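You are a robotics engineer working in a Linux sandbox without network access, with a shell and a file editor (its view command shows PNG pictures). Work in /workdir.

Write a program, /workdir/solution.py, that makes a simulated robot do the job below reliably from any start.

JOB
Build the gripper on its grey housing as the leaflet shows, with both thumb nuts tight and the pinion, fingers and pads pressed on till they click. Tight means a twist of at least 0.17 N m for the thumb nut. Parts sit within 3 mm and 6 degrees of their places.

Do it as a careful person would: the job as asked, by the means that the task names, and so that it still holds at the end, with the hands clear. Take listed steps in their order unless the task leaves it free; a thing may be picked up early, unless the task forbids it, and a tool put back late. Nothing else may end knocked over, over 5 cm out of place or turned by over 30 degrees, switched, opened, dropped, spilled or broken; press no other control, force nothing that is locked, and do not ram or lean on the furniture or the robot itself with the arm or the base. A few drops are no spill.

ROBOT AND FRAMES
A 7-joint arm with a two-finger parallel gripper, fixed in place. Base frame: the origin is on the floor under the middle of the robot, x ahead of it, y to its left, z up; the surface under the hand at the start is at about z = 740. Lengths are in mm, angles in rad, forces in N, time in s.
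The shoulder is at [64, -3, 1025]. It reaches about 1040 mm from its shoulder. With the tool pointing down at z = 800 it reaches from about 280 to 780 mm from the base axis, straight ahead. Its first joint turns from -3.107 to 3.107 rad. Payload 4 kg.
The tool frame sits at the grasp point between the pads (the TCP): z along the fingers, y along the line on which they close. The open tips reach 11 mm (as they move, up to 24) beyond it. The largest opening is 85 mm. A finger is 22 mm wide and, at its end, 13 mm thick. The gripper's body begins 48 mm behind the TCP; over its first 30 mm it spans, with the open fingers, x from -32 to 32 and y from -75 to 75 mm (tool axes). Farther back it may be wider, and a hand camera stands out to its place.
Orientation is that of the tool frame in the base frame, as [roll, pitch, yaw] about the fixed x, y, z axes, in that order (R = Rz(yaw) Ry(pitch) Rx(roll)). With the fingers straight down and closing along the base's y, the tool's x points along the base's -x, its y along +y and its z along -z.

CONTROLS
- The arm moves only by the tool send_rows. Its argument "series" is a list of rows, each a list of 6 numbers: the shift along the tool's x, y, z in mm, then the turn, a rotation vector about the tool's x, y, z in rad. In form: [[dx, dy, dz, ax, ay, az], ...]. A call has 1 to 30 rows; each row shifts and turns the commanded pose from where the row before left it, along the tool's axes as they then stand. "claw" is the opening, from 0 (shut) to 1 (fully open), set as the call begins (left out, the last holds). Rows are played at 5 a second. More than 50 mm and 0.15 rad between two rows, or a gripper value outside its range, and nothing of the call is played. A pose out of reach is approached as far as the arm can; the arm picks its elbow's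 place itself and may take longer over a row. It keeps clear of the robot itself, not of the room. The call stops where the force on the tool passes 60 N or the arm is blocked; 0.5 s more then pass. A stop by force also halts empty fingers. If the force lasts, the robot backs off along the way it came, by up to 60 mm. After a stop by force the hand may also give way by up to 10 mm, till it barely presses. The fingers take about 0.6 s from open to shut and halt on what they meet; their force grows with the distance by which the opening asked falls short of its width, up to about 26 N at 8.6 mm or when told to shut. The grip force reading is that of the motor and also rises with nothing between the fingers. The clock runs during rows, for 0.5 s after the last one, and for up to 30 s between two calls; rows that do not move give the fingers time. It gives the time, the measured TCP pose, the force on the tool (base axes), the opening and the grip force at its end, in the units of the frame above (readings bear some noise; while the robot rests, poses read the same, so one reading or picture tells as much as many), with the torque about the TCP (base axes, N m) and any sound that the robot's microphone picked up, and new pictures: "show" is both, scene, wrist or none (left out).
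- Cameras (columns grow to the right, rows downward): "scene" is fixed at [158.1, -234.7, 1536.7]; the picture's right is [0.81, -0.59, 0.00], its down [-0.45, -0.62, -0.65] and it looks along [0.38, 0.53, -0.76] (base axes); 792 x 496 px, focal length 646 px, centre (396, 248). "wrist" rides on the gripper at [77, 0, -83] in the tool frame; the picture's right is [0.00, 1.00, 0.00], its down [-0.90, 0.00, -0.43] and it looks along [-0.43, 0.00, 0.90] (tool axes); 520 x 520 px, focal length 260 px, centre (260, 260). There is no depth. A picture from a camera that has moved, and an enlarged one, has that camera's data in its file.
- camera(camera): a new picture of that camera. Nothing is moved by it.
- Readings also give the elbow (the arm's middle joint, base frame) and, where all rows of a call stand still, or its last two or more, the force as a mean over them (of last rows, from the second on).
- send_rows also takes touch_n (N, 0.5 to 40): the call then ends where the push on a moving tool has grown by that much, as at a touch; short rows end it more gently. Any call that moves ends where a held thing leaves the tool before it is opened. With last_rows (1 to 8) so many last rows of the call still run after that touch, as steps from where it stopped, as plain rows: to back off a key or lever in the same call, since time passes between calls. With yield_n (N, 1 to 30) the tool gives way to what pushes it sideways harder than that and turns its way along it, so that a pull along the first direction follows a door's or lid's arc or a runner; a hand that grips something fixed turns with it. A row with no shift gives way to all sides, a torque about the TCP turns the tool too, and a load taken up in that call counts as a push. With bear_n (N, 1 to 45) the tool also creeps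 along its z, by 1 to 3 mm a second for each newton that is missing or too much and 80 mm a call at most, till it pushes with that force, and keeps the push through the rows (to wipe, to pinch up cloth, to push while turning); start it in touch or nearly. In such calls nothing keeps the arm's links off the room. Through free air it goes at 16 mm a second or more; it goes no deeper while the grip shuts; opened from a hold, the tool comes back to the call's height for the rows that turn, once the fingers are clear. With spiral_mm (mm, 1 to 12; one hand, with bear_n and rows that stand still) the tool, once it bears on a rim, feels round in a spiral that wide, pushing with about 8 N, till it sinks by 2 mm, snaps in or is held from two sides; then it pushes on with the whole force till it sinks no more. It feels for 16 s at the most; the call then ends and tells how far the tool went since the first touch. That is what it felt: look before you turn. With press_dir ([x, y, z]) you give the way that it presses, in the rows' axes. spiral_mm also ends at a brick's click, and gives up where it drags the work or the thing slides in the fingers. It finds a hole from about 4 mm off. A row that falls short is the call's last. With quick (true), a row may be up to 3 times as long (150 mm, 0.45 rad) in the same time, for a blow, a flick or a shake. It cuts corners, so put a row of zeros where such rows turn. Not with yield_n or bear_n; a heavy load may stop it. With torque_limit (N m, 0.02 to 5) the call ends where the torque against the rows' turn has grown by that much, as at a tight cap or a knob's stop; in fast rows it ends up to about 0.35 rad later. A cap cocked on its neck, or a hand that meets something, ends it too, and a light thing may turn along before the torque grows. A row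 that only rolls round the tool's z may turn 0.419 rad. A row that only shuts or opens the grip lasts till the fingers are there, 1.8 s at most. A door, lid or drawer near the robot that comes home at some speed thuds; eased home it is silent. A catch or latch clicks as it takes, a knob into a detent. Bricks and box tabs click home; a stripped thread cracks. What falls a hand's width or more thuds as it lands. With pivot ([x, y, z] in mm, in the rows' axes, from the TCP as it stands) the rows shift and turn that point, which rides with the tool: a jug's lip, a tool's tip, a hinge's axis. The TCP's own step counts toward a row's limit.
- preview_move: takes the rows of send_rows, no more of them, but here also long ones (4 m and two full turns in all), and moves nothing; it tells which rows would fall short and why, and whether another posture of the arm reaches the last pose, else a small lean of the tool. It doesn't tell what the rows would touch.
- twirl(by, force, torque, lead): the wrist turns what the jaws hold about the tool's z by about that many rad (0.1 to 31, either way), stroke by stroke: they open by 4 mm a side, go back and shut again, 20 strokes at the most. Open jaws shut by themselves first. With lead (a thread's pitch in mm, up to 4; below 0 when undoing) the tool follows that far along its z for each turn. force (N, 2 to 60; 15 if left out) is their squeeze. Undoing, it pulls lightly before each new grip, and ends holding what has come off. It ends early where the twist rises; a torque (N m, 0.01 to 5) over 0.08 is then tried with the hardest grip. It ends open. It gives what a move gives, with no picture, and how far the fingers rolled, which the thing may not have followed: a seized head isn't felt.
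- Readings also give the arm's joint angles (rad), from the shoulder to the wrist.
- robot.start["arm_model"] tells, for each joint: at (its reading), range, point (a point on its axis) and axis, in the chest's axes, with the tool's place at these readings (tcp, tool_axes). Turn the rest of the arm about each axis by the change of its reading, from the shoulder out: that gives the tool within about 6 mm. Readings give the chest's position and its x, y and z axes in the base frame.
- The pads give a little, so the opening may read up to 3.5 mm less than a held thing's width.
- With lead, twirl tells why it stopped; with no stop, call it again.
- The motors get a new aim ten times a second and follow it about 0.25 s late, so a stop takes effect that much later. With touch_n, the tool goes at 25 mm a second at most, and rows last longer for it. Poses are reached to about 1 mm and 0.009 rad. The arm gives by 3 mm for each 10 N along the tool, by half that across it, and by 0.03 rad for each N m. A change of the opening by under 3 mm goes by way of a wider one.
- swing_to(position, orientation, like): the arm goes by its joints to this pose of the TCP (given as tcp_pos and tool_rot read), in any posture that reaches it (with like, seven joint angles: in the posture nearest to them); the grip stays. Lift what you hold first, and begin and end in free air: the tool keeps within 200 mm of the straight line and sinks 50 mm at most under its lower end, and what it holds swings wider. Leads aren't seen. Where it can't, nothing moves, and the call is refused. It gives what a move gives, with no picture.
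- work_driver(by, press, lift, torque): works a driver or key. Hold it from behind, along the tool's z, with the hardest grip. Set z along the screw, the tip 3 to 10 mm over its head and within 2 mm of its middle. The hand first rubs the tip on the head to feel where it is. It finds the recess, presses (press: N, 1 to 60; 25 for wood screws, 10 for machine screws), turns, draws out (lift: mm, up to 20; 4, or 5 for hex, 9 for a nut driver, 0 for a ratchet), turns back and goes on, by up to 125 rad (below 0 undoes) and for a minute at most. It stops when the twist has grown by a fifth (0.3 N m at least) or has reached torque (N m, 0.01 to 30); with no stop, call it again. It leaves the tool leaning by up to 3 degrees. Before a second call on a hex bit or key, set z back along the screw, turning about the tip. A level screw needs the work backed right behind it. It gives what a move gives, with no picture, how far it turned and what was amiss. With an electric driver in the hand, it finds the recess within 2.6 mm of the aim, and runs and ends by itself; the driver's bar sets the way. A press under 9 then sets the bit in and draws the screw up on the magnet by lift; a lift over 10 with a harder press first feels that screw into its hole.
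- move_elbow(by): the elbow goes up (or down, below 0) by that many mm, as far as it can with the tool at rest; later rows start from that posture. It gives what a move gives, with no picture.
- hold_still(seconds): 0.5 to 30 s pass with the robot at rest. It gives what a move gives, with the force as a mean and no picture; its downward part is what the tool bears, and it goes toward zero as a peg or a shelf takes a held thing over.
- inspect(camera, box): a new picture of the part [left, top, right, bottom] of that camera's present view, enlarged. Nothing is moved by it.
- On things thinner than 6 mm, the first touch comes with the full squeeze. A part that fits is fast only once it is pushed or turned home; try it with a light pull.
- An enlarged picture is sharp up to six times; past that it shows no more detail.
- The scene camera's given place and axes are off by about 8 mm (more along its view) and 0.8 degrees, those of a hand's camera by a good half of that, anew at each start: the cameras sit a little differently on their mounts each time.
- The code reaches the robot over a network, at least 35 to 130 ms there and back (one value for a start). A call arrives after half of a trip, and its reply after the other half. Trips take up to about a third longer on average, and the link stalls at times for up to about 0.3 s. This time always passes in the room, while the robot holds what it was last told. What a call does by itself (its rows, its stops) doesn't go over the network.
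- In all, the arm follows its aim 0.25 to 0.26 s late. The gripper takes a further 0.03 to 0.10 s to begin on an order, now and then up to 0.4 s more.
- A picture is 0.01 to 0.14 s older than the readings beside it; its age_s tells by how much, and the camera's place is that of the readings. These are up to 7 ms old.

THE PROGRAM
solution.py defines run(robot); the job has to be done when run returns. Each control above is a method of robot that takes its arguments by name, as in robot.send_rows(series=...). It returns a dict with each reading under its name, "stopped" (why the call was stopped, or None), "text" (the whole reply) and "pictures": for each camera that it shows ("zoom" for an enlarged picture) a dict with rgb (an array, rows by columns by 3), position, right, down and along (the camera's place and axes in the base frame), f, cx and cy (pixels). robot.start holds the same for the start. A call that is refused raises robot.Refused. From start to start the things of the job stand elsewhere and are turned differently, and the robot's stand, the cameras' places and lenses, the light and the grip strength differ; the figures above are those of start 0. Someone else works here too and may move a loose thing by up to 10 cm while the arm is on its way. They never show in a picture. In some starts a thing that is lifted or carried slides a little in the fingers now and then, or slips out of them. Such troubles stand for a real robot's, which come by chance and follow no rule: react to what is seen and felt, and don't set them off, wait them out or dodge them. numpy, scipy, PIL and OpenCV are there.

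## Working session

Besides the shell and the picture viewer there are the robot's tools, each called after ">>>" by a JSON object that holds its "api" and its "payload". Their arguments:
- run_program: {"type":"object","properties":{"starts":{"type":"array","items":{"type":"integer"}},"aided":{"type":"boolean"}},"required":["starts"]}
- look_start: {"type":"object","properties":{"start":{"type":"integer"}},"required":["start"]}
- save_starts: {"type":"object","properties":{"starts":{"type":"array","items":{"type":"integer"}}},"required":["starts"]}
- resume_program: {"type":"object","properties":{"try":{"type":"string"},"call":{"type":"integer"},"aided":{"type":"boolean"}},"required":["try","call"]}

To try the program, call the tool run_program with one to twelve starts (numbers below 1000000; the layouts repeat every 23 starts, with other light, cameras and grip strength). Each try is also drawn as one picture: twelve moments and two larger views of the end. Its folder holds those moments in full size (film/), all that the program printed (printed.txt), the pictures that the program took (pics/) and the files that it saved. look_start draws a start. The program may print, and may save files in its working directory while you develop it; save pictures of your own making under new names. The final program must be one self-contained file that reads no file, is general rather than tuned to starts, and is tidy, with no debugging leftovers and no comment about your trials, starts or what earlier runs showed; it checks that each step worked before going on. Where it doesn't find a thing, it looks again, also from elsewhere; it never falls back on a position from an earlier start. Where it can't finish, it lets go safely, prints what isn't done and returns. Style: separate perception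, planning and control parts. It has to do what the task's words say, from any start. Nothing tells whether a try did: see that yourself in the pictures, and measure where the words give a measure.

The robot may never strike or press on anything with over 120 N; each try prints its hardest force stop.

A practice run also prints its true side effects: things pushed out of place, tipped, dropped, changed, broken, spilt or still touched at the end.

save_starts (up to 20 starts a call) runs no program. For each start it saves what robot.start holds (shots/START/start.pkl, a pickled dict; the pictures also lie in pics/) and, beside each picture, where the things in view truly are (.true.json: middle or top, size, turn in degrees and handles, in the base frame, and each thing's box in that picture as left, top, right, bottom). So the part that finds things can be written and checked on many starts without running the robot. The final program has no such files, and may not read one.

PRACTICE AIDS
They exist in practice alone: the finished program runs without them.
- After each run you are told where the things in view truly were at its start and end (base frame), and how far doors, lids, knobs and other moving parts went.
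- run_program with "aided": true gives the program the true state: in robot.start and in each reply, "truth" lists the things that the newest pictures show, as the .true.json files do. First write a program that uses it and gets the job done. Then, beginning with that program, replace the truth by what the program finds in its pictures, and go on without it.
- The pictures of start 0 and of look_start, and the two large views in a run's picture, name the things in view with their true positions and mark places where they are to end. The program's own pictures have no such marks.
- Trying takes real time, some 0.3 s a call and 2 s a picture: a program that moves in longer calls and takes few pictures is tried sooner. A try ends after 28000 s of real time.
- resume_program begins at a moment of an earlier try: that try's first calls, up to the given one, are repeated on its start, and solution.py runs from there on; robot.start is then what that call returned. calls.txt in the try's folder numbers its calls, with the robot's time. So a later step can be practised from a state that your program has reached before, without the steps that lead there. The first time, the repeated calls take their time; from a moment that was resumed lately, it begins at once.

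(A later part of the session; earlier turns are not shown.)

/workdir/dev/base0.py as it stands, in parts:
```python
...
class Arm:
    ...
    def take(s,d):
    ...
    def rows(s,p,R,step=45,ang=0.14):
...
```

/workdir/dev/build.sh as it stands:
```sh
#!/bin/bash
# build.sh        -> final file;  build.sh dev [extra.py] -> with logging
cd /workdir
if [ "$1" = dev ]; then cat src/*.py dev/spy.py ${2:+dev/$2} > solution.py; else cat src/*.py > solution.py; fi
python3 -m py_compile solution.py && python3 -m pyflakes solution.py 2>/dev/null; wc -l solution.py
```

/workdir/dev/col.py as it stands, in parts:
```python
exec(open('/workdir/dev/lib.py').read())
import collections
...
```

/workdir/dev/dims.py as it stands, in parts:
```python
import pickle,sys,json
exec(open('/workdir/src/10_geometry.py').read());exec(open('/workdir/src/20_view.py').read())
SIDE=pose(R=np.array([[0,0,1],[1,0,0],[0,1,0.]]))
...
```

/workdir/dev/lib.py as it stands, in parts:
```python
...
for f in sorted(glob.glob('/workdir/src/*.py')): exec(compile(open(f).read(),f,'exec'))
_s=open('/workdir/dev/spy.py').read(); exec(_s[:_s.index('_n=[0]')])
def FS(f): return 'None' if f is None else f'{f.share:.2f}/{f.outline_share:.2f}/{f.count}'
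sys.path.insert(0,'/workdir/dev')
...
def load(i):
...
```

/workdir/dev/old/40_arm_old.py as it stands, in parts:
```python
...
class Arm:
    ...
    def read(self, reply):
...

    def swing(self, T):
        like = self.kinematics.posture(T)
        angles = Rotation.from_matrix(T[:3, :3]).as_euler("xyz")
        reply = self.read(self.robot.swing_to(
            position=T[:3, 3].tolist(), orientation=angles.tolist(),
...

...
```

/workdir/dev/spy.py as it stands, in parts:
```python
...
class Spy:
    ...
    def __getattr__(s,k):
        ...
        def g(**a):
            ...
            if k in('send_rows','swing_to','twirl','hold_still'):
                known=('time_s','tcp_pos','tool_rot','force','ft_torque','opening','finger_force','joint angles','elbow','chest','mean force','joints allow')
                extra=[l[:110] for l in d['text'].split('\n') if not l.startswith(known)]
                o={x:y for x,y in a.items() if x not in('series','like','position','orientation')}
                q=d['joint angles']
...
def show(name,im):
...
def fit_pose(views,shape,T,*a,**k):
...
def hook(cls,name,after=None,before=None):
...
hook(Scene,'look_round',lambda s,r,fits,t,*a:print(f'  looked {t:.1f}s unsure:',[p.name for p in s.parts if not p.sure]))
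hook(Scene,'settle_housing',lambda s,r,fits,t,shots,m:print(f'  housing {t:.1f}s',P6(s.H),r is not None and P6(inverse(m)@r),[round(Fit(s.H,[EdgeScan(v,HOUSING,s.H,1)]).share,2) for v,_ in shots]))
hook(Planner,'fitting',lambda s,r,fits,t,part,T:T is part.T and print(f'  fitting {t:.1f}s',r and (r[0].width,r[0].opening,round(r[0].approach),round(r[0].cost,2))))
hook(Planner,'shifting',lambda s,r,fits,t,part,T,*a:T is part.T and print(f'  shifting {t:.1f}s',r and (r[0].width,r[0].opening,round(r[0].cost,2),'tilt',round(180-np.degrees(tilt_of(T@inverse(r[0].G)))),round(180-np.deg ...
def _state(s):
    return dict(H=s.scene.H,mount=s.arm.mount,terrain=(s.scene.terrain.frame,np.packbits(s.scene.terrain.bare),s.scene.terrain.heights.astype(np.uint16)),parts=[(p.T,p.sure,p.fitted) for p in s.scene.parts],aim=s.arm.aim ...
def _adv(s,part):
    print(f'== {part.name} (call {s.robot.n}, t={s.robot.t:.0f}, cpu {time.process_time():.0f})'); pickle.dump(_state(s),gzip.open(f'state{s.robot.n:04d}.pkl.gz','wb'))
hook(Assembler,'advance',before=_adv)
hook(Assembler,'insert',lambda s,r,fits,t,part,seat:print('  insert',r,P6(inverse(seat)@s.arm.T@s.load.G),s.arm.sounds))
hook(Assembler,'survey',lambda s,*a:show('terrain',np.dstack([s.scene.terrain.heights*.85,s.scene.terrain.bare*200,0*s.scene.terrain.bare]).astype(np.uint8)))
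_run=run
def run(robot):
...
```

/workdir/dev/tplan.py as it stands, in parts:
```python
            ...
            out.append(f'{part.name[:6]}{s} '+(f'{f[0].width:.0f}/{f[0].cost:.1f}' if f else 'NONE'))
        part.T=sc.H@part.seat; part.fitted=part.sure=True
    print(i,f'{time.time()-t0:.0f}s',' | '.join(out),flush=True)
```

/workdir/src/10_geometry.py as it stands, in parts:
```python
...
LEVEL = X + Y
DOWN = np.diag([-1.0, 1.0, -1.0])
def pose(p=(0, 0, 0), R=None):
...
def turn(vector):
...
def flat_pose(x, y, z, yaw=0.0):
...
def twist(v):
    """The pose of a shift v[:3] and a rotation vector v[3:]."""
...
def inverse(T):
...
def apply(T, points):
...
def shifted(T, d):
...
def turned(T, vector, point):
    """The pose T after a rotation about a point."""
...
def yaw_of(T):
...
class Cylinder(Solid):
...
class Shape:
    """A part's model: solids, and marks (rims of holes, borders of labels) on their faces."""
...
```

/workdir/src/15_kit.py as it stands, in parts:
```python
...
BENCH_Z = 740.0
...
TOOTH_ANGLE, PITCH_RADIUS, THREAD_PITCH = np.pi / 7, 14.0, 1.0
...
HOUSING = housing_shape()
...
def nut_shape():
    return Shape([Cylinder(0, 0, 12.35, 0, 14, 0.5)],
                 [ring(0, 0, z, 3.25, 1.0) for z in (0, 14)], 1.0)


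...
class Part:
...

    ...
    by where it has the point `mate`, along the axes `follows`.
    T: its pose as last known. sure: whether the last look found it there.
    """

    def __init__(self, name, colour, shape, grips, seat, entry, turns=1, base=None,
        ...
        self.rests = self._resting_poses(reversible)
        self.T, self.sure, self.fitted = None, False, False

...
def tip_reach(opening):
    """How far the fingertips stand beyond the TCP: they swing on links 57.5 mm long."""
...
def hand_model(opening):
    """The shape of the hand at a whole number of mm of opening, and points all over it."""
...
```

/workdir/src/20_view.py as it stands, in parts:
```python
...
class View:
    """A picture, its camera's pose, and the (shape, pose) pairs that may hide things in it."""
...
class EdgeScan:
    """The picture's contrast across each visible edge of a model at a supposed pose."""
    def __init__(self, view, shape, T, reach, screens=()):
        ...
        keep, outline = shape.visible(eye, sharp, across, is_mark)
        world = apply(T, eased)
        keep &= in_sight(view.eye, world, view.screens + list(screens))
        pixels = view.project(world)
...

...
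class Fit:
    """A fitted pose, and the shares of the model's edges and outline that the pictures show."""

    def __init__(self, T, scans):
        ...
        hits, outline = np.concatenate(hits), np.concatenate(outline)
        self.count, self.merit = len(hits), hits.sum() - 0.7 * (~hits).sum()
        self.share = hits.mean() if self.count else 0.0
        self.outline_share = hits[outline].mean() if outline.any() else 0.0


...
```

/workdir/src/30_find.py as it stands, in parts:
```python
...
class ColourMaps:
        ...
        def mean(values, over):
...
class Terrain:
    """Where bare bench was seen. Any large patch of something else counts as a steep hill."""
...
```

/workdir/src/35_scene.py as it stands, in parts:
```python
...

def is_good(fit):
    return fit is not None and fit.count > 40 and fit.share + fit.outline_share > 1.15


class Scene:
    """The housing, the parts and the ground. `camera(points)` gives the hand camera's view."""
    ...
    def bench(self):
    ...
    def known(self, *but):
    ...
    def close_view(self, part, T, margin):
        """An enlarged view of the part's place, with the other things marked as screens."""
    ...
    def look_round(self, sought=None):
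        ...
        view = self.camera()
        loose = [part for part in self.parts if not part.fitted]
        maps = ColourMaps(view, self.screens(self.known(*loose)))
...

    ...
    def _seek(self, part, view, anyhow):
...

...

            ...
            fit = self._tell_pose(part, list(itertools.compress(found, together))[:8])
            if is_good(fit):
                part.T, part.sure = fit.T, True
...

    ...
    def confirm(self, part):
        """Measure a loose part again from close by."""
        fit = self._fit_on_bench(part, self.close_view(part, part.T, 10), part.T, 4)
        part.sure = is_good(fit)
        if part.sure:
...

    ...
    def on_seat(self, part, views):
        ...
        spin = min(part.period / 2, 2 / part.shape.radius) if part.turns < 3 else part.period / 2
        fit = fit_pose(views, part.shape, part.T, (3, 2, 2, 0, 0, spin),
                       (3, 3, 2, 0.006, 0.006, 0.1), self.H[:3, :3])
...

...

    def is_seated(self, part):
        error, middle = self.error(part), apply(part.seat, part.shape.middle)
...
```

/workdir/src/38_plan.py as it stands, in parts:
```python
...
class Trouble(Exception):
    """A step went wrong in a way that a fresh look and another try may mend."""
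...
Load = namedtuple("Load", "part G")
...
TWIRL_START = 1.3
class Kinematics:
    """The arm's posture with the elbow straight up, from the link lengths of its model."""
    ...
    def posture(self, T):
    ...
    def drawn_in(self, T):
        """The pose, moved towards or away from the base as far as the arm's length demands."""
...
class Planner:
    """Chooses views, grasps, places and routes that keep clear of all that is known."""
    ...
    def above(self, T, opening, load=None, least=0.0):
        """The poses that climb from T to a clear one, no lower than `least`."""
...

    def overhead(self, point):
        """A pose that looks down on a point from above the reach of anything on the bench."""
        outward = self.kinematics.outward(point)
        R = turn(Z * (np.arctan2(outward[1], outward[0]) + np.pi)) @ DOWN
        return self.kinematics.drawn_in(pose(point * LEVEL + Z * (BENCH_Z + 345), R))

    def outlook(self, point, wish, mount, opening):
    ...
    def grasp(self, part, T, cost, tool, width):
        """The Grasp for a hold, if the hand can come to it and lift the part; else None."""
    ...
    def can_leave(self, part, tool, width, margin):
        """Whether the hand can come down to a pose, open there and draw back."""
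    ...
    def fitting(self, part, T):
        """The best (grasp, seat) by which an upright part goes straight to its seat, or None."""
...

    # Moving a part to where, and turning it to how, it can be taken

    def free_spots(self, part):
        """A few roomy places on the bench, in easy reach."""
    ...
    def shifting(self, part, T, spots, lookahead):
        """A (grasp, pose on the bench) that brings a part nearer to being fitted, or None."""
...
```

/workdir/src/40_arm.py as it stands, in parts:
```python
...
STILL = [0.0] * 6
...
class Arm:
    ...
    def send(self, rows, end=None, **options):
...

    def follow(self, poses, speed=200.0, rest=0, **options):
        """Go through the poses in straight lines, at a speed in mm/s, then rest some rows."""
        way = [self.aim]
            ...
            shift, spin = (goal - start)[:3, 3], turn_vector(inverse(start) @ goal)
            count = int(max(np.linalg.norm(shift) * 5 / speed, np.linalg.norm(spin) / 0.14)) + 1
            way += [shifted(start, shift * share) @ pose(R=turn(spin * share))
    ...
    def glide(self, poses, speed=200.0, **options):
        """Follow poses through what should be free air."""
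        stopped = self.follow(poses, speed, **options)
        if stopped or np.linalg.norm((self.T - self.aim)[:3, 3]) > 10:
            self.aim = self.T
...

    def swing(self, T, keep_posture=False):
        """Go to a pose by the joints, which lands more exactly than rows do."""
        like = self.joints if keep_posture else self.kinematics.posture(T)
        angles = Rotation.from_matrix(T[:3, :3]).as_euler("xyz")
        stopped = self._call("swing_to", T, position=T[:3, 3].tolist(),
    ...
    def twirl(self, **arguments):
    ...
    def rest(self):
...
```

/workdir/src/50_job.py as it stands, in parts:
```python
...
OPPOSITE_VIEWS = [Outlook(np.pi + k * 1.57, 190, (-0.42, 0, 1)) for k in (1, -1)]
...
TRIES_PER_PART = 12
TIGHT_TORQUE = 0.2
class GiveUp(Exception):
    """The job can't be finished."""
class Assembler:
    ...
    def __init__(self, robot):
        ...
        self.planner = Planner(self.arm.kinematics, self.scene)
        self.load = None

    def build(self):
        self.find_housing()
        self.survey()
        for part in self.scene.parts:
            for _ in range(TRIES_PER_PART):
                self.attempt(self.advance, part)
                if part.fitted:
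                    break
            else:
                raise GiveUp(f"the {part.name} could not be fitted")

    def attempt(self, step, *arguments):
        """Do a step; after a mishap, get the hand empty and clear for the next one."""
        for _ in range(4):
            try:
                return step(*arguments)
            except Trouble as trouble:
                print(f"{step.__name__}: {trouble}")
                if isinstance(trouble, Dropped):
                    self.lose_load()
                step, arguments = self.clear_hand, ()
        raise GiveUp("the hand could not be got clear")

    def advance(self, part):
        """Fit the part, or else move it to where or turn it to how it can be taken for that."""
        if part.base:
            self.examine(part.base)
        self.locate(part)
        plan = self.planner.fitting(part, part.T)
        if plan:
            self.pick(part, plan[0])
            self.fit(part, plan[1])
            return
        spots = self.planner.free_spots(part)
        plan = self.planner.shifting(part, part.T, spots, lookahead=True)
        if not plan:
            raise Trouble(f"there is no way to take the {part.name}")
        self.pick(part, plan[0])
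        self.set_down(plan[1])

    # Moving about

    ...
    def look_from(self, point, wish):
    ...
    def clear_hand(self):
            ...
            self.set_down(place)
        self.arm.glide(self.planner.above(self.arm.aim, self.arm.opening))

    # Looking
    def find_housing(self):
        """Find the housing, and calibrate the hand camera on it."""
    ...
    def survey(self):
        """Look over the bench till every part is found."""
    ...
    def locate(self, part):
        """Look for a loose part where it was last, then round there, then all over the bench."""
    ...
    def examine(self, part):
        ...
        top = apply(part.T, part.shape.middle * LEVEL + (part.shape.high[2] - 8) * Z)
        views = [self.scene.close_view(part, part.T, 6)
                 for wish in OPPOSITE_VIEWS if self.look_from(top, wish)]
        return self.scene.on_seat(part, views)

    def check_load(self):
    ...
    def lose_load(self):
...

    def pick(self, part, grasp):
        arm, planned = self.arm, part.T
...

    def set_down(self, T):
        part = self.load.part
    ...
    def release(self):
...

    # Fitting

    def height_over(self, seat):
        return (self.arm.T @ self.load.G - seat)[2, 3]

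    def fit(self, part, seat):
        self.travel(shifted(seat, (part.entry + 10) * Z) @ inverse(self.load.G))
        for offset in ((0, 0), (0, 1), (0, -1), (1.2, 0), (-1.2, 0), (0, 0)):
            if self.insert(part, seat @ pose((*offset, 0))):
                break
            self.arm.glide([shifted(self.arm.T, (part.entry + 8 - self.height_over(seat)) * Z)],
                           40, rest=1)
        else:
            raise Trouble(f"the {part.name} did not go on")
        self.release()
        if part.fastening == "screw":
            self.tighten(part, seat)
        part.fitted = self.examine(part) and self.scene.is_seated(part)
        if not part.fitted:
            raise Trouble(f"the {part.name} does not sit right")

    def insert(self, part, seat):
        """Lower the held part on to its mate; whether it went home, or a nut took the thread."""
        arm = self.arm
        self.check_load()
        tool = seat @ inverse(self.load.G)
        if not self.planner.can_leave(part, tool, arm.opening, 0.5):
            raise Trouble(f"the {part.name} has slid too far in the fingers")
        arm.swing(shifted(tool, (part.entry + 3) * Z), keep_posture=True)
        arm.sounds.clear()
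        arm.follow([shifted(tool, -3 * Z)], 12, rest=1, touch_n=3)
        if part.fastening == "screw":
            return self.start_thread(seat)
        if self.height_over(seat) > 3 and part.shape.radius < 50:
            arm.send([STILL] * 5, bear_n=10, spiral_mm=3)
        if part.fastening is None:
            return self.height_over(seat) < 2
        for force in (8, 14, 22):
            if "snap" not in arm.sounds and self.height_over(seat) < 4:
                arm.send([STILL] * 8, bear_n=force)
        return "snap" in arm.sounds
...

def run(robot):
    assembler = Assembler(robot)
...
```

```bash
cd /workdir; python3 - <<'EOF'
import re
s=open('src/15_kit.py').read()
s=s.replace('''    return Shape([Cylinder(0, 0, 12.35, 0, 14, 0.5)],
''','''    return Shape([Cylinder(0, 0, 12.35, 2.4, 14, 0.5), Cylinder(0, 0, 8, 0, 2.4)],
''')
s=s.replace("self.T, self.sure, self.fitted = None, False, False","self.T, self.sure, self.placed, self.done = None, False, False, False")
s=s.replace('''    T: its pose as last known. sure: whether the last look found it there.
''','''    T: its pose as last known. sure: whether the last look found it there.
    placed: whether it was put on its mate. done: whether it was fastened and checked too.
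''')
open('src/15_kit.py','w').write(s)

s=open('src/20_view.py').read()
s=s.replace('''        world = apply(T, eased)
        keep &= in_sight''','''        world, self.facing = apply(T, eased), keep.sum()
        keep &= in_sight''')
s=s.replace('''    """A fitted pose, and the shares of the model's edges and outline that the pictures show."""
''','''    """A fitted pose and how well the pictures bear it out.

    shown: the share of the edges facing the cameras that nothing hides. share, outline_share:
    the shares of those edges, and of the outline among them, that were found in their places.
    """
''')
s=s.replace('''        self.count, self.merit = len(hits), hits.sum() - 0.7 * (~hits).sum()
        self.share = hits.mean() if self.count else 0.0
''','''        self.shown = len(hits) / max(1, sum(scan.facing for scan in scans))
        self.merit = hits.sum() - 0.7 * (~hits).sum()
        self.share = hits.mean() if len(hits) else 0.0
''')
open('src/20_view.py','w').write(s)

s=open('src/35_scene.py').read()
s=s.replace('''def is_good(fit):
    return fit is not None and fit.count > 40 and fit.share + fit.outline_share > 1.15
''','''def is_good(fit, shown):
    return fit is not None and fit.shown > shown and fit.share + fit.outline_share > 1.15
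''')
s=s.replace("if is_good(fit):","if is_good(fit, 0.6):").replace("part.sure = is_good(fit)","part.sure = is_good(fit, 0.3)")
s=s.replace("if not part.fitted]","if not part.placed]")
open('src/35_scene.py','w').write(s)

s=open('src/38_plan.py').read()
s=s.replace('''    # Moving a part to where''','''    def twirling(self, nut):
        """The tool pose round a nut that is started on its stud."""
        stud, grip = self.seat(nut)[:3, 3], nut.grips[0]
        height = nut.T[2, 3] + grip.centre[2] - grip.depth + tip_reach(grip.width)
        return pose(stud * LEVEL + height * Z, self.upright(stud, np.pi + TWIRL_START))

    # Moving a part to where''')
s=s.replace('''    def overhead(self, point):
        """A pose that looks down on a point from above the reach of anything on the bench."""
        outward = self.kinematics.outward(point)
        R = turn(Z * (np.arctan2(outward[1], outward[0]) + np.pi)) @ DOWN
        return self.kinematics.drawn_in(pose(point * LEVEL + Z * (BENCH_Z + 345), R))
''','''    def upright(self, point, yaw):
        """The tool pointing down at a point; at a yaw of pi the camera is on the far side."""
        outward = self.kinematics.outward(point)
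        return turn(Z * (np.arctan2(outward[1], outward[0]) + yaw)) @ DOWN

    def overhead(self, point):
        """A pose that looks down on a point from above the reach of anything on the bench."""
        place = point * LEVEL + Z * (BENCH_Z + 345)
        return self.kinematics.drawn_in(pose(place, self.upright(point, np.pi)))
''')
s=s.replace('''        outward = self.kinematics.outward(point)
        heading = turn(Z * (np.arctan2(outward[1], outward[0]) + wish.yaw)) @ DOWN
''','''        outward, heading = self.kinematics.outward(point), self.upright(point, wish.yaw)
''')
open('src/38_plan.py','w').write(s)

s=open('src/40_arm.py').read()
s=s.replace('''    def swing(self, T, keep_posture=False):
        """Go to a pose by the joints, which lands more exactly than rows do."""
        like = self.joints if keep_posture else self.kinematics.posture(T)
''','''    def swing(self, T):
        """Go to a pose by the joints, which lands more exactly than rows do."""
        like = self.kinematics.posture(T)
''')
s=s.replace('''    def follow(self, poses, speed=200.0, rest=0, **options):
        """Go through the poses in straight lines, at a speed in mm/s, then rest some rows."""''','''    def follow(self, poses, speed=200.0, rate=0.7, rest=0, **options):
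        """Go straight through the poses, in mm/s and rad/s at most, then rest some rows."""''')
s=s.replace("count = int(max(np.linalg.norm(shift) * 5 / speed, np.linalg.norm(spin) / 0.14)) + 1","count = int(5 * max(np.linalg.norm(shift) / speed, np.linalg.norm(spin) / rate)) + 1")
s=s.replace('''        stopped = self.follow(poses, speed, **options)
''','''        stopped = self.follow(poses, speed, **options)
''')
open('src/40_arm.py','w').write(s)

s=open('src/50_job.py').read()
a=s.index("    def build(self):"); b=s.index("    # Moving about")
s=s[:a]+'''    def build(self):
        self.find_housing()
        self.survey()
        for part in self.scene.parts:
            for _ in range(TRIES_PER_PART):
                if not part.placed:
                    self.attempt(self.fetch, part)
                if part.placed:
                    self.attempt(self.finish, part)
                if part.done:
                    break
            else:
                raise GiveUp(f"the {part.name} could not be fitted")

    def attempt(self, step, *arguments):
        """Do a step; after a mishap, get the hand empty and clear for the next one."""
        for _ in range(4):
            try:
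                return step(*arguments)
            except Trouble as trouble:
                print(f"Trouble: {trouble}.")
                if isinstance(trouble, Dropped):
                    self.lose_load()
                step, arguments = self.clear_hand, ()
        raise GiveUp("the hand could not be got clear")

    def fetch(self, part):
        """Put a part on its mate, or else move it to where or how it can be taken for that."""
        if part.base and part.base is not self.just_seen:
            self.true_up(part.base)
        self.locate(part)
        plan = self.planner.fitting(part, part.T)
        if plan:
            self.pick(part, plan[0])
            self.put_on(part, plan[1])
            return
        plan = self.planner.shifting(part, part.T, self.planner.free_spots(part), lookahead=True)
        if not plan:
            part.sure = False
            raise Trouble(f"there is no way to take the {part.name}")
        self.pick(part, plan[0])
        self.set_down(plan[1])

    def finish(self, part):
        if part.fastening == "screw":
            self.tighten(part)
        part.placed = part.done = self.true_up(part) and self.scene.is_seated(part)
        if not part.done:
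            raise Trouble(f"the {part.name} does not sit right")

'''+s[b:]
s=s.replace("        self.load = None\n\n    def build","        self.load = self.just_seen = None\n\n    def build")
s=s.replace('''        self.arm.glide(self.planner.above(self.arm.aim, self.arm.opening))
''','''        self.arm.glide(self.planner.above(self.arm.aim, self.arm.opening)[::-3][::-1])
''')
s=s.replace('''        views = [self.scene.close_view(part, part.T, 6)
                 for wish in OPPOSITE_VIEWS if self.look_from(top, wish)]
        return''','''        wishes = OPPOSITE_VIEWS[::1 if self.arm.joints[6] > 0 else -1]
        views = [self.scene.close_view(part, part.T, 6)
                 for wish in wishes if self.look_from(top, wish)]
        self.just_seen = part
        return''')
a=s.index("    def pick(self"); b=s.index("    def set_down(")
s=s[:a]+'''    def take(self, part, grasp):
        arm, planned = self.arm, part.T
        back = pose(-grasp.approach * Z)
        arm.grip(grasp.opening)
        self.travel(part.T @ inverse(grasp.G) @ back)
        if not self.scene.confirm(part) or np.linalg.norm((part.T - planned)[:3, 3]) > 5:
            raise Trouble(f"the {part.name} is not where it was seen")
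        tool = part.T @ inverse(grasp.G)
        arm.swing(tool @ back)
        if arm.follow([tool], 25, rest=1, touch_n=5) and (inverse(tool) @ arm.T)[2, 3] < -2.5:
            part.sure = False
            arm.glide([tool @ back])
            raise Trouble(f"the fingers met something on the way to the {part.name}")
        G = shifted(grasp.G, (inverse(arm.T) @ part.T - grasp.G)[:3, 3] * (X + Z))
        arm.grip(0)
        if not grasp.width - 4 < arm.opening < grasp.width + 2:
            part.sure = False
            arm.grip(grasp.opening)
            arm.glide([tool @ back])
            raise Trouble(f"the fingers did not close on the {part.name} as planned")
        self.load = Load(part, G)

    def pick(self, part, grasp):
        self.take(part, grasp)
        self.arm.glide([shifted(self.arm.aim, 25 * Z)], 80)

'''+s[b:]
a=s.index("    # Fitting"); b=s.index("def run(robot)")
s=s[:a]+'''    # Fitting

    def height_over(self, seat):
        return (self.arm.T @ self.load.G - seat)[2, 3]

    def put_on(self, part, seat):
        for offset in ((0, 0), (0, 0), (0, 1), (0, -1), (1.2, 0), (-1.2, 0)):
            if self.insert(part, seat @ pose((*offset, 0))):
                part.placed = True
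                self.release()
                return
            rise = part.entry + 6 - self.height_over(seat)
            self.arm.glide([shifted(self.arm.T, max(rise, 3) * Z)], 30)
        raise Trouble(f"the {part.name} did not go on")

    def insert(self, part, seat):
        """Lower the held part on to its mate; whether it went home, or a nut took the thread."""
        arm, self.just_seen = self.arm, None
        self.travel(shifted(seat, (part.entry + 10) * Z) @ inverse(self.load.G))
        self.check_load()
        tool = seat @ inverse(self.load.G)
        if not self.planner.can_leave(part, tool, arm.opening, 0.5):
            raise Trouble(f"the {part.name} has slid too far in the fingers")
        arm.swing(shifted(tool, (part.entry + 3) * Z))
        arm.sounds.clear()
        arm.follow([shifted(tool, -3 * Z)], 12, touch_n=3)
        if part.fastening == "screw":
            return self.start_thread(seat)
        if self.height_over(seat) > 2 and "snap" not in arm.sounds:
            arm.follow([shifted(tool, -3 * Z)], 10, touch_n=4)
        if self.height_over(seat) > 3 and part.shape.radius < 50:
            arm.send([STILL] * 5, bear_n=10, spiral_mm=3)
        if part.fastening is None:
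            return self.height_over(seat) < 2
        for force in (8, 14, 22):
            if "snap" not in arm.sounds and self.height_over(seat) < 4:
                arm.send([STILL] * 8, bear_n=force)
        return "snap" in arm.sounds

    def start_thread(self, seat):
        """Turn the held nut under a light push; whether it then holds against a light pull."""
        arm, stud = self.arm, seat[:3, 3]
        arm.follow([turned(arm.aim, -Z * 3.0, stud)], bear_n=4)
        arm.follow([shifted(arm.T, 2.5 * Z)], 10, rest=3)
        holds = arm.force[2] < -1.5
        if holds:
            arm.follow([shifted(arm.aim, -2 * Z)], 10, rest=1)
        return holds

    def tighten(self, nut):
        """Run a started nut down its thread, and turn it on till the wrist reads enough twist."""
        arm, seat, tool = self.arm, self.planner.seat(nut), self.planner.twirling(nut)
        stud, opening = seat[:3, 3], nut.grips[0].width + 12
        arm.grip(opening)
        self.travel(shifted(tool, 15 * Z))
        arm.swing(shifted(tool, 15 * Z))
        arm.glide([tool], touch_n=6)
        travel = max(0.0, (nut.T - seat)[2, 3])
        for _ in range(int(travel / 2) + 1):
            if arm.twirl(by=31, force=15, torque=0.25, lead=THREAD_PITCH):
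                break
        nut.T, tight = seat, False
        for _ in range(4):
            arm.glide([turned(arm.aim, Z * (0.9 if arm.joints[6] < 0 else 0), stud)])
            arm.grip(0)
            arm.follow([turned(arm.aim, -Z * 0.85, stud)], rate=0.15, torque_limit=0.32)
            arm.rest()
            tight = arm.torque[2] > TIGHT_TORQUE
            arm.grip(opening)
            if tight:
                break
        arm.glide([shifted(arm.aim, 25 * Z)])
        if not tight:
            nut.placed = self.examine(nut)
            raise Trouble(f"the {nut.name} did not get tight")

    def true_up(self, part):
        """Measure a placed part, and bring it back if the gears have run off; whether it's seen."""
        for _ in range(3):
            if not self.examine(part):
                return False
            motion = self.scene.run_off(part)
            plan = motion is not None and self.planner.fitting(part, part.T)
            if not plan:
                break
            self.take(part, plan[0])
            self.arm.follow([inverse(motion) @ self.arm.aim], 5, rate=0.1, rest=2, touch_n=12)
            self.release()
        return True


'''+s[b:]
s=s.replace("if not part.fitted]","if not part.done]")
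open('src/50_job.py','w').write(s)

s=open('src/35_scene.py').read()
s=s.replace('''    def is_seated(self''','''    def run_off(self, part):
        """The motion by which the gears have taken a part too far from its place, or None."""
        error = self.error(part)
        if part.name == "pinion":
            motion, excess = flat_pose(0, 0, 0, yaw_of(error)), abs(yaw_of(error)) / 0.05
        else:
            slide = (apply(error, part.seat[:3, 3]) - part.seat[:3, 3]) * X
            motion, excess = pose(slide), np.linalg.norm(slide) / 1.9
        return self.H @ motion @ inverse(self.H) if part.base and excess > 1 else None

    def is_seated(self''')
s=s.replace('''        fit = fit_pose(views, part.shape, part.T, (3, 2, 2, 0, 0, spin),''','''        fit = fit_pose(views, part.shape, part.T, (5, 2, 2, 0, 0, spin),''')
open('src/35_scene.py','w').write(s)

s=open('dev/spy.py').read()
s=s.replace("{f.count}","{f.shown:.2f}").replace("p.sure,p.fitted)","p.sure,p.placed,p.done)").replace("hook(Assembler,'advance',before=_adv)","hook(Assembler,'fetch',before=_adv)\nhook(Assembler,'finish',before=_adv)")
s=s.replace("'mean force','joints allow')","'mean force','joints allow','force stops','stops so far')")
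s=s.replace("o={x:y for x,y in a.items() if x not in('series','like','position','orientation')}","o=' '.join(f'{x}={y:.3g}' for x,y in a.items() if x not in('series','like','position','orientation'))")
s=s.replace("extra=[l[:110] for","extra=[l[:75].replace('the force on the tool changed by as much as was asked','TOUCH') for")
s=s.replace("[round(Fit(s.H,[EdgeScan(v,HOUSING,s.H,1)]).share,2) for","[round(float(Fit(s.H,[EdgeScan(v,HOUSING,s.H,1)]).share),2) for")
s=s.replace("round(r[0].cost,2)","round(float(r[0].cost),2)")
s=s.replace("_run=run","""_views=[]
def _keep(s,v,fits,t,*a):
    _views.append(dict(call=s.robot.n,camera=v.camera,tool=s.T,opening=s.opening,f=v.f,cx=v.centre[0]+.5,cy=v.centre[1]+.5)); pickle.dump(_views,open('views.pkl','wb'))
hook(Arm,'picture',_keep)
_run=run""")
open('dev/spy.py','w').write(s)
s=open('dev/lib.py').read()
s=s.replace("{f.count}","{f.shown:.2f}")
s+='''
def rundir(R): return sorted(glob.glob(f'/workdir/runs/{R}*'))[-1]+'/'
def myviews(R):
    """call number -> View with the calibrated camera"""
    D=rundir(R); recs=pickle.load(open(D+'views.pkl','rb')); files=sorted((f for f in glob.glob(D+'pics/*.png') if not f.split('/')[-1].startswith('000')),key=lambda f:int(f.split('/')[-1].split('_')[0]))
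    out={}
    for r,f in zip(recs,files[len(files)-len(recs):]):
        r['rgb']=np.array(Image.open(f).convert('RGB')); v=View(r,r['camera'],[(hand_model(round(r['opening']))[0],r['tool'])]); v.tool=r['tool']; v.file=f; out[r['call']]=v
    return out
def mystate(R,n):
    st=pickle.load(gzip.open(rundir(R)+f'state{n:04d}.pkl.gz')); sc=Scene(None); sc.H=st['H']; sc.terrain=Terrain(st['terrain'][0])
    sc.terrain.bare=np.unpackbits(st['terrain'][1])[:361*361].reshape(361,361); sc.terrain.heights=st['terrain'][2].astype(float)
    for p,x in zip(sc.parts,st['parts']): p.T,p.sure,p.placed,p.done=x
    return sc,Planner(Kinematics({'arm_model':st['model'],'chest position':st.get('chest',[0,0,1024.6])}),sc),st
'''
open('dev/lib.py','w').write(s)
EOF
sed -i 's/part.fitted=part.sure=True/part.placed=part.sure=True/' dev/tplan.py
cat > dev/log.sh <<'EOF'
#!/bin/bash
# log.sh RUN [all] : compact log
R=$(ls -d /workdir/runs/$1* | tail -1)
if [ "$2" = all ]; then cut -c1-210 $R/printed.txt; else grep -vE "^    #.*(swing|claw=|send_[0-9]+  t=|touch_n=8|touch_n=5 ).*j7=[-0-9.]+$" $R/printed.txt | grep -vE "looked .*\[\]" | cut -c1-200; fi
EOF
chmod +x dev/log.sh; dev/build.sh dev
```

```text
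1833 solution.py
```

>>> {"api": "run_program", "payload": {"starts": [2,3]}}

```text
start 2: the program ran to its end; ended at 1377 s after 547 calls; force stops 0; side effects: none; picture: runs/019_start2/film.png
truly, at the start (base frame, mm): servo middle [571.0, 263.0, 764.0], turned 10.0 degrees; slotted cover middle [665.0, 106.0, 744.0], turned 119.0 degrees; toothed rack middle [427.0, 193.0, 757.0], turned -79.0 degrees; toothed rack middle [608.0, -74.0, 757.0], turned 126.0 degrees; pinion middle [630.0, 320.0, 749.0], turned 64.0 degrees; gripper finger middle [350.0, 170.0, 783.0], turned 3.0 degrees; rubber pad middle [472.0, 463.0, 752.0], turned 132.0 degrees; thumb nut middle [491.0, -139.0, 747.0], turned 71.0 degrees; gripper finger middle [320.0, 90.0, 783.0], turned 69.0 degrees; sensor pad middle [390.0, -8.0, 752.0], turned -8.0 degrees; thumb nut middle [720.0, -31.0, 747.0], turned -77.0 degrees
truly, at the end (base frame, mm): slotted cover middle [522.0, 119.0, 819.0], turned -90.0 degrees; toothed rack middle [511.0, 120.0, 821.0], turned -90.0 degrees; toothed rack middle [533.0, 120.0, 821.0], turned 90.0 degrees; pinion middle [522.0, 120.0, 816.0], turned 37.0 degrees; gripper finger middle [522.0, 158.0, 867.0], turned -90.0 degrees; rubber pad middle [522.0, 158.0, 904.0], turned 90.0 degrees; thumb nut middle [522.0, 200.0, 830.0], turned 78.0 degrees; gripper finger middle [522.0, 82.0, 867.0], turned 90.0 degrees; sensor pad middle [522.0, 82.0, 904.0], turned -90.0 degrees; thumb nut middle [522.0, 40.0, 830.0], turned 104.0 degrees; leaflet middle [862.0, 91.0, 873.0], turned -92.0 degrees
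3] d057_seat_red_finger
    #525 swing  t=1345 p=[510.0, 160.3, 978.6] F=[0.4, 0.6, 0.5] M=0.02 o=23.8 j3=-0.03 j7=-0.02
  looked 0.1s unsure: []
  fitting 0.0s (16.3, 30.3, 27, 0.03)
    #527 send_1 claw=0.356 t=1346 p=[510.1, 160.3, 978.8] F=[-0.16, -0.27, -0.2] M=-0.01 o=30.1 j3=-0.03 j7=-0.02
    #528 swing  t=1347 p=[522.7, 158.6, 963.0] F=[-0.5, 0.2, -0.7] M=0.0 o=30.1 j3=0.01 j7=-0.33
    #529 send_1 touch_n=8 t=1348 p=[522.4, 159.4, 950.6] F=[1.1, -0.3, 0.9] M=-0.02 o=30.1 j3=0.01 j7=-0.33
  confirm rubber pad 0.80/0.79/1.00 ([-0.26, -0.63, 0.0], [-0.0, 0.0, 0.001]) d058_confirm_rubber_pad
    #531 swing  t=1349 p=[522.9, 158.5, 951.0] F=[0.1, -0.4, -0.2] M=-0.01 o=30.1 j3=0.01 j7=-0.33
    #532 send_7 touch_n=5 t=1351 p=[521.6, 158.7, 924.2] F=[-0.1, 0.2, -0.2] M=-0.02 o=30.1 j3=0.01 j7=-0.33
    #533 send_1 claw=0 t=1352 p=[521.6, 158.7, 924.3] F=[0.19, 0.09, -0.09] M=0.01 o=16.1 j3=0.01 j7=-0.33
    #534 send_2  t=1353 p=[521.2, 157.4, 949.2] F=[0.6, -0.1, 0.5] M=0.04 o=16.1 j3=0.01 j7=-0.33 heard: pop
    #535 send_4  t=1354 p=[520.6, 158.4, 961.5] F=[-0.1, -0.8, 0.1] M=0.01 o=16.1 j3=0.01 j7=-0.33
    #536 swing  t=1355 p=[520.7, 158.5, 962.5] F=[0.4, 0.2, 0.2] M=0.01 o=16.1 j3=0.01 j7=-0.33
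    #537 send_1 touch_n=8 t=1356 p=[520.4, 157.8, 950.8] F=[0.6, -0.9, 0.1] M=-0.02 o=16.1 j3=0.01 j7=-0.33
  inhand rubber pad [('0.75/0.88/0.69', [-0.09, -0.03, 0.54], [-0.0, -0.0, -0.0]), ('0.98/1.00/0.69', [-0.91, -0.01, 1.87], [-0.0, 0.021, -0.0])] d059_hand_rubber_pad
    #539 swing  t=1358 p=[523.4, 158.3, 945.2] F=[-0.8, -0.4, -0.4] M=0.01 o=16.1 j3=0.00 j7=-0.32
    #540 send_11 touch_n=3 t=1360 p=[522.9, 158.0, 924.6] F=[0.8, 0.4, 1.5] M=0.04 o=16.1 j3=0.00 j7=-0.32 heard: snap stopped in row 11: TOUCH; t
  insert True ([-0.18, -0.16, 0.44], [-0.004, 0.001, -0.001]) ['snap']
    #541 send_1 claw=0.284 t=1362 p=[522.1, 157.6, 924.3] F=[0.44, 0.22, 0.09] M=0.02 o=24.0 j3=0.00 j7=-0.32
    #542 send_2  t=1362 p=[522.8, 156.7, 948.7] F=[0.5, 0.4, 0.0] M=0.0 o=24.0 j3=0.00 j7=-0.32
== rubber pad (call 542, t=1362, cpu 29)
    #543 send_1  t=1363 p=[521.7, 157.7, 960.7] F=[0.0, 0.3, 0.4] M=-0.01 o=24.0 j3=0.00 j7=-0.32
    #544 swing  t=1368 p=[527.6, 162.6, 994.9] F=[0.6, -0.3, -0.1] M=0.01 o=24.0 j3=0.02 j7=-1.57
    #546 swing  t=1377 p=[518.1, 153.6, 995.3] F=[0.0, 0.3, 0.2] M=-0.01 o=24.0 j3=-0.03 j7=1.57
  onseat rubber pad 0.87/0.84/1.00 views=2 off [-0.18, -0.2, 1.41] [0.2, -0.1, 0.2] d060_seat_rubber_pad
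The gripper is built.
cpu 29.457905883

start 3: the program ran to its end; ended at 1718 s after 668 calls; force stops 0; side effects: none; picture: runs/019_start3/film.png
truly, at the start (base frame, mm): servo middle [423.0, 500.0, 764.0], turned 45.0 degrees; slotted cover middle [632.0, 248.0, 744.0], turned -92.0 degrees; toothed rack middle [661.0, 417.0, 757.0], turned 26.0 degrees; toothed rack middle [459.0, 99.0, 757.0], turned -44.0 degrees; pinion middle [527.0, 494.0, 749.0], turned 90.0 degrees; gripper finger middle [589.0, 590.0, 783.0], turned 88.0 degrees; rubber pad middle [700.0, 212.0, 752.0], turned 3.0 degrees; thumb nut middle [641.0, 100.0, 747.0], turned -14.0 degrees; gripper finger middle [513.0, 414.0, 783.0], turned 109.0 degrees; sensor pad middle [545.0, 124.0, 752.0], turned 159.0 degrees; thumb nut middle [392.0, 244.0, 747.0], turned 14.0 degrees
truly, at the end (base frame, mm): servo middle [522.0, 280.0, 790.0], turned -89.0 degrees; slotted cover middle [522.0, 270.0, 819.0], turned -90.0 degrees; toothed rack middle [512.0, 269.0, 821.0], turned -90.0 degrees; toothed rack middle [532.0, 270.0, 821.0], turned 90.0 degrees; pinion middle [522.0, 270.0, 816.0], turned 65.0 degrees; gripper finger middle [522.0, 307.0, 867.0], turned 90.0 degrees; rubber pad middle [522.0, 307.0, 904.0], turned -90.0 degrees; thumb nut middle [522.0, 190.0, 830.0], turned 41.0 degrees; gripper finger middle [522.0, 232.0, 867.0], turned 90.0 degrees; sensor pad middle [522.0, 232.0, 904.0], turned 90.0 degrees; thumb nut middle [522.0, 350.0, 830.0], turned 49.0 degrees; leaflet middle [862.0, 301.0, 873.0], turned -89.0 degrees
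 [-0.1, 0.0, -0.6] d072_seat_red_finger
    #646 swing  t=1675 p=[675.7, 199.1, 935.9] F=[0.3, 0.0, -0.7] M=-0.03 o=23.8 j3=-0.01 j7=0.00
  looked 0.1s unsure: []
  fitting 0.0s (16.3, 30.3, 27, 0.1)
    #648 send_1 claw=0.356 t=1676 p=[675.6, 199.3, 936.0] F=[-0.11, 0.16, 0.13] M=-0.01 o=29.9 j3=-0.01 j7=0.00
    #649 swing  t=1680 p=[699.6, 212.0, 880.8] F=[0.3, -0.5, 1.0] M=0.03 o=29.9 j3=-0.02 j7=1.29
    #650 send_3 touch_n=8 t=1684 p=[698.7, 211.3, 796.7] F=[0.8, -0.1, 0.6] M=-0.01 o=29.9 j3=-0.02 j7=1.29
  confirm rubber pad 0.99/0.99/1.00 ([0.21, 0.34, 0.0], [-0.0, -0.0, -0.01]) d073_confirm_rubber_pad
    #652 swing  t=1685 p=[699.2, 212.6, 796.8] F=[0.2, 0.5, -0.8] M=-0.02 o=29.9 j3=-0.02 j7=1.29
    #653 send_7 touch_n=5 t=1687 p=[699.0, 212.1, 769.4] F=[0.5, -0.5, 0.6] M=0.01 o=29.9 j3=-0.02 j7=1.29
    #654 send_1 claw=0 t=1688 p=[698.8, 212.0, 770.0] F=[-0.1, 0.24, 0.1] M=0.02 o=16.1 j3=-0.02 j7=1.28
    #655 send_2  t=1690 p=[698.9, 212.4, 794.2] F=[-0.7, 0.3, -2.1] M=-0.01 o=16.1 j3=-0.02 j7=1.28
    #656 send_24  t=1695 p=[522.3, 307.8, 961.7] F=[-0.1, 0.5, -0.5] M=0.0 o=16.1 j3=0.33 j7=-0.44
    #657 swing  t=1697 p=[522.3, 307.2, 961.6] F=[0.3, -0.3, 0.0] M=0.01 o=16.1 j3=0.01 j7=-0.58
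    #658 send_1 touch_n=8 t=1698 p=[522.0, 307.3, 948.9] F=[-0.7, 0.4, 0.3] M=-0.03 o=16.1 j3=0.01 j7=-0.58
  inhand rubber pad [('0.85/0.95/0.84', [-0.09, -0.14, 0.15], [-0.0, 0.0, 0.0]), ('0.96/0.97/0.84', [-0.28, -0.1, 0.59], [-0.0, 0.019, 0.0])] d074_hand_rubber_pad
    #660 swing  t=1699 p=[522.2, 307.4, 942.9] F=[0.3, 0.1, -0.1] M=0.0 o=16.1 j3=0.01 j7=-0.58
    #661 send_11 touch_n=3 t=1702 p=[521.8, 307.2, 922.3] F=[-0.6, -0.3, 0.8] M=-0.03 o=16.1 j3=0.01 j7=-0.58 heard: snap stopped in row 11: TOUCH; t
  insert True ([0.24, -0.2, 0.75], [0.002, -0.002, 0.004]) ['snap']
    #662 send_1 claw=0.284 t=1702 p=[521.8, 307.2, 922.2] F=[-0.24, 0.26, -0.19] M=-0.02 o=24.0 j3=0.01 j7=-0.58
    #663 send_2  t=1704 p=[521.8, 307.1, 947.6] F=[-0.2, -0.2, 0.1] M=0.05 o=24.0 j3=0.01 j7=-0.58
== rubber pad (call 663, t=1704, cpu 35)
    #664 send_1  t=1704 p=[521.9, 308.5, 971.3] F=[-0.1, -0.3, 0.1] M=0.04 o=24.0 j3=0.01 j7=-0.58
    #665 swing  t=1708 p=[513.1, 313.0, 996.1] F=[-0.7, -0.3, 0.4] M=0.0 o=24.0 j3=0.03 j7=-1.57
    #667 swing  t=1718 p=[530.9, 301.7, 995.3] F=[0.6, -0.6, 0.1] M=-0.01 o=24.0 j3=-0.01 j7=1.58
  onseat rubber pad 0.88/0.89/0.99 views=2 off [0.92, 0.39, 1.01] [0.1, -0.2, -0.7] d075_seat_rubber_pad
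The gripper is built.
cpu 35.193615777
```

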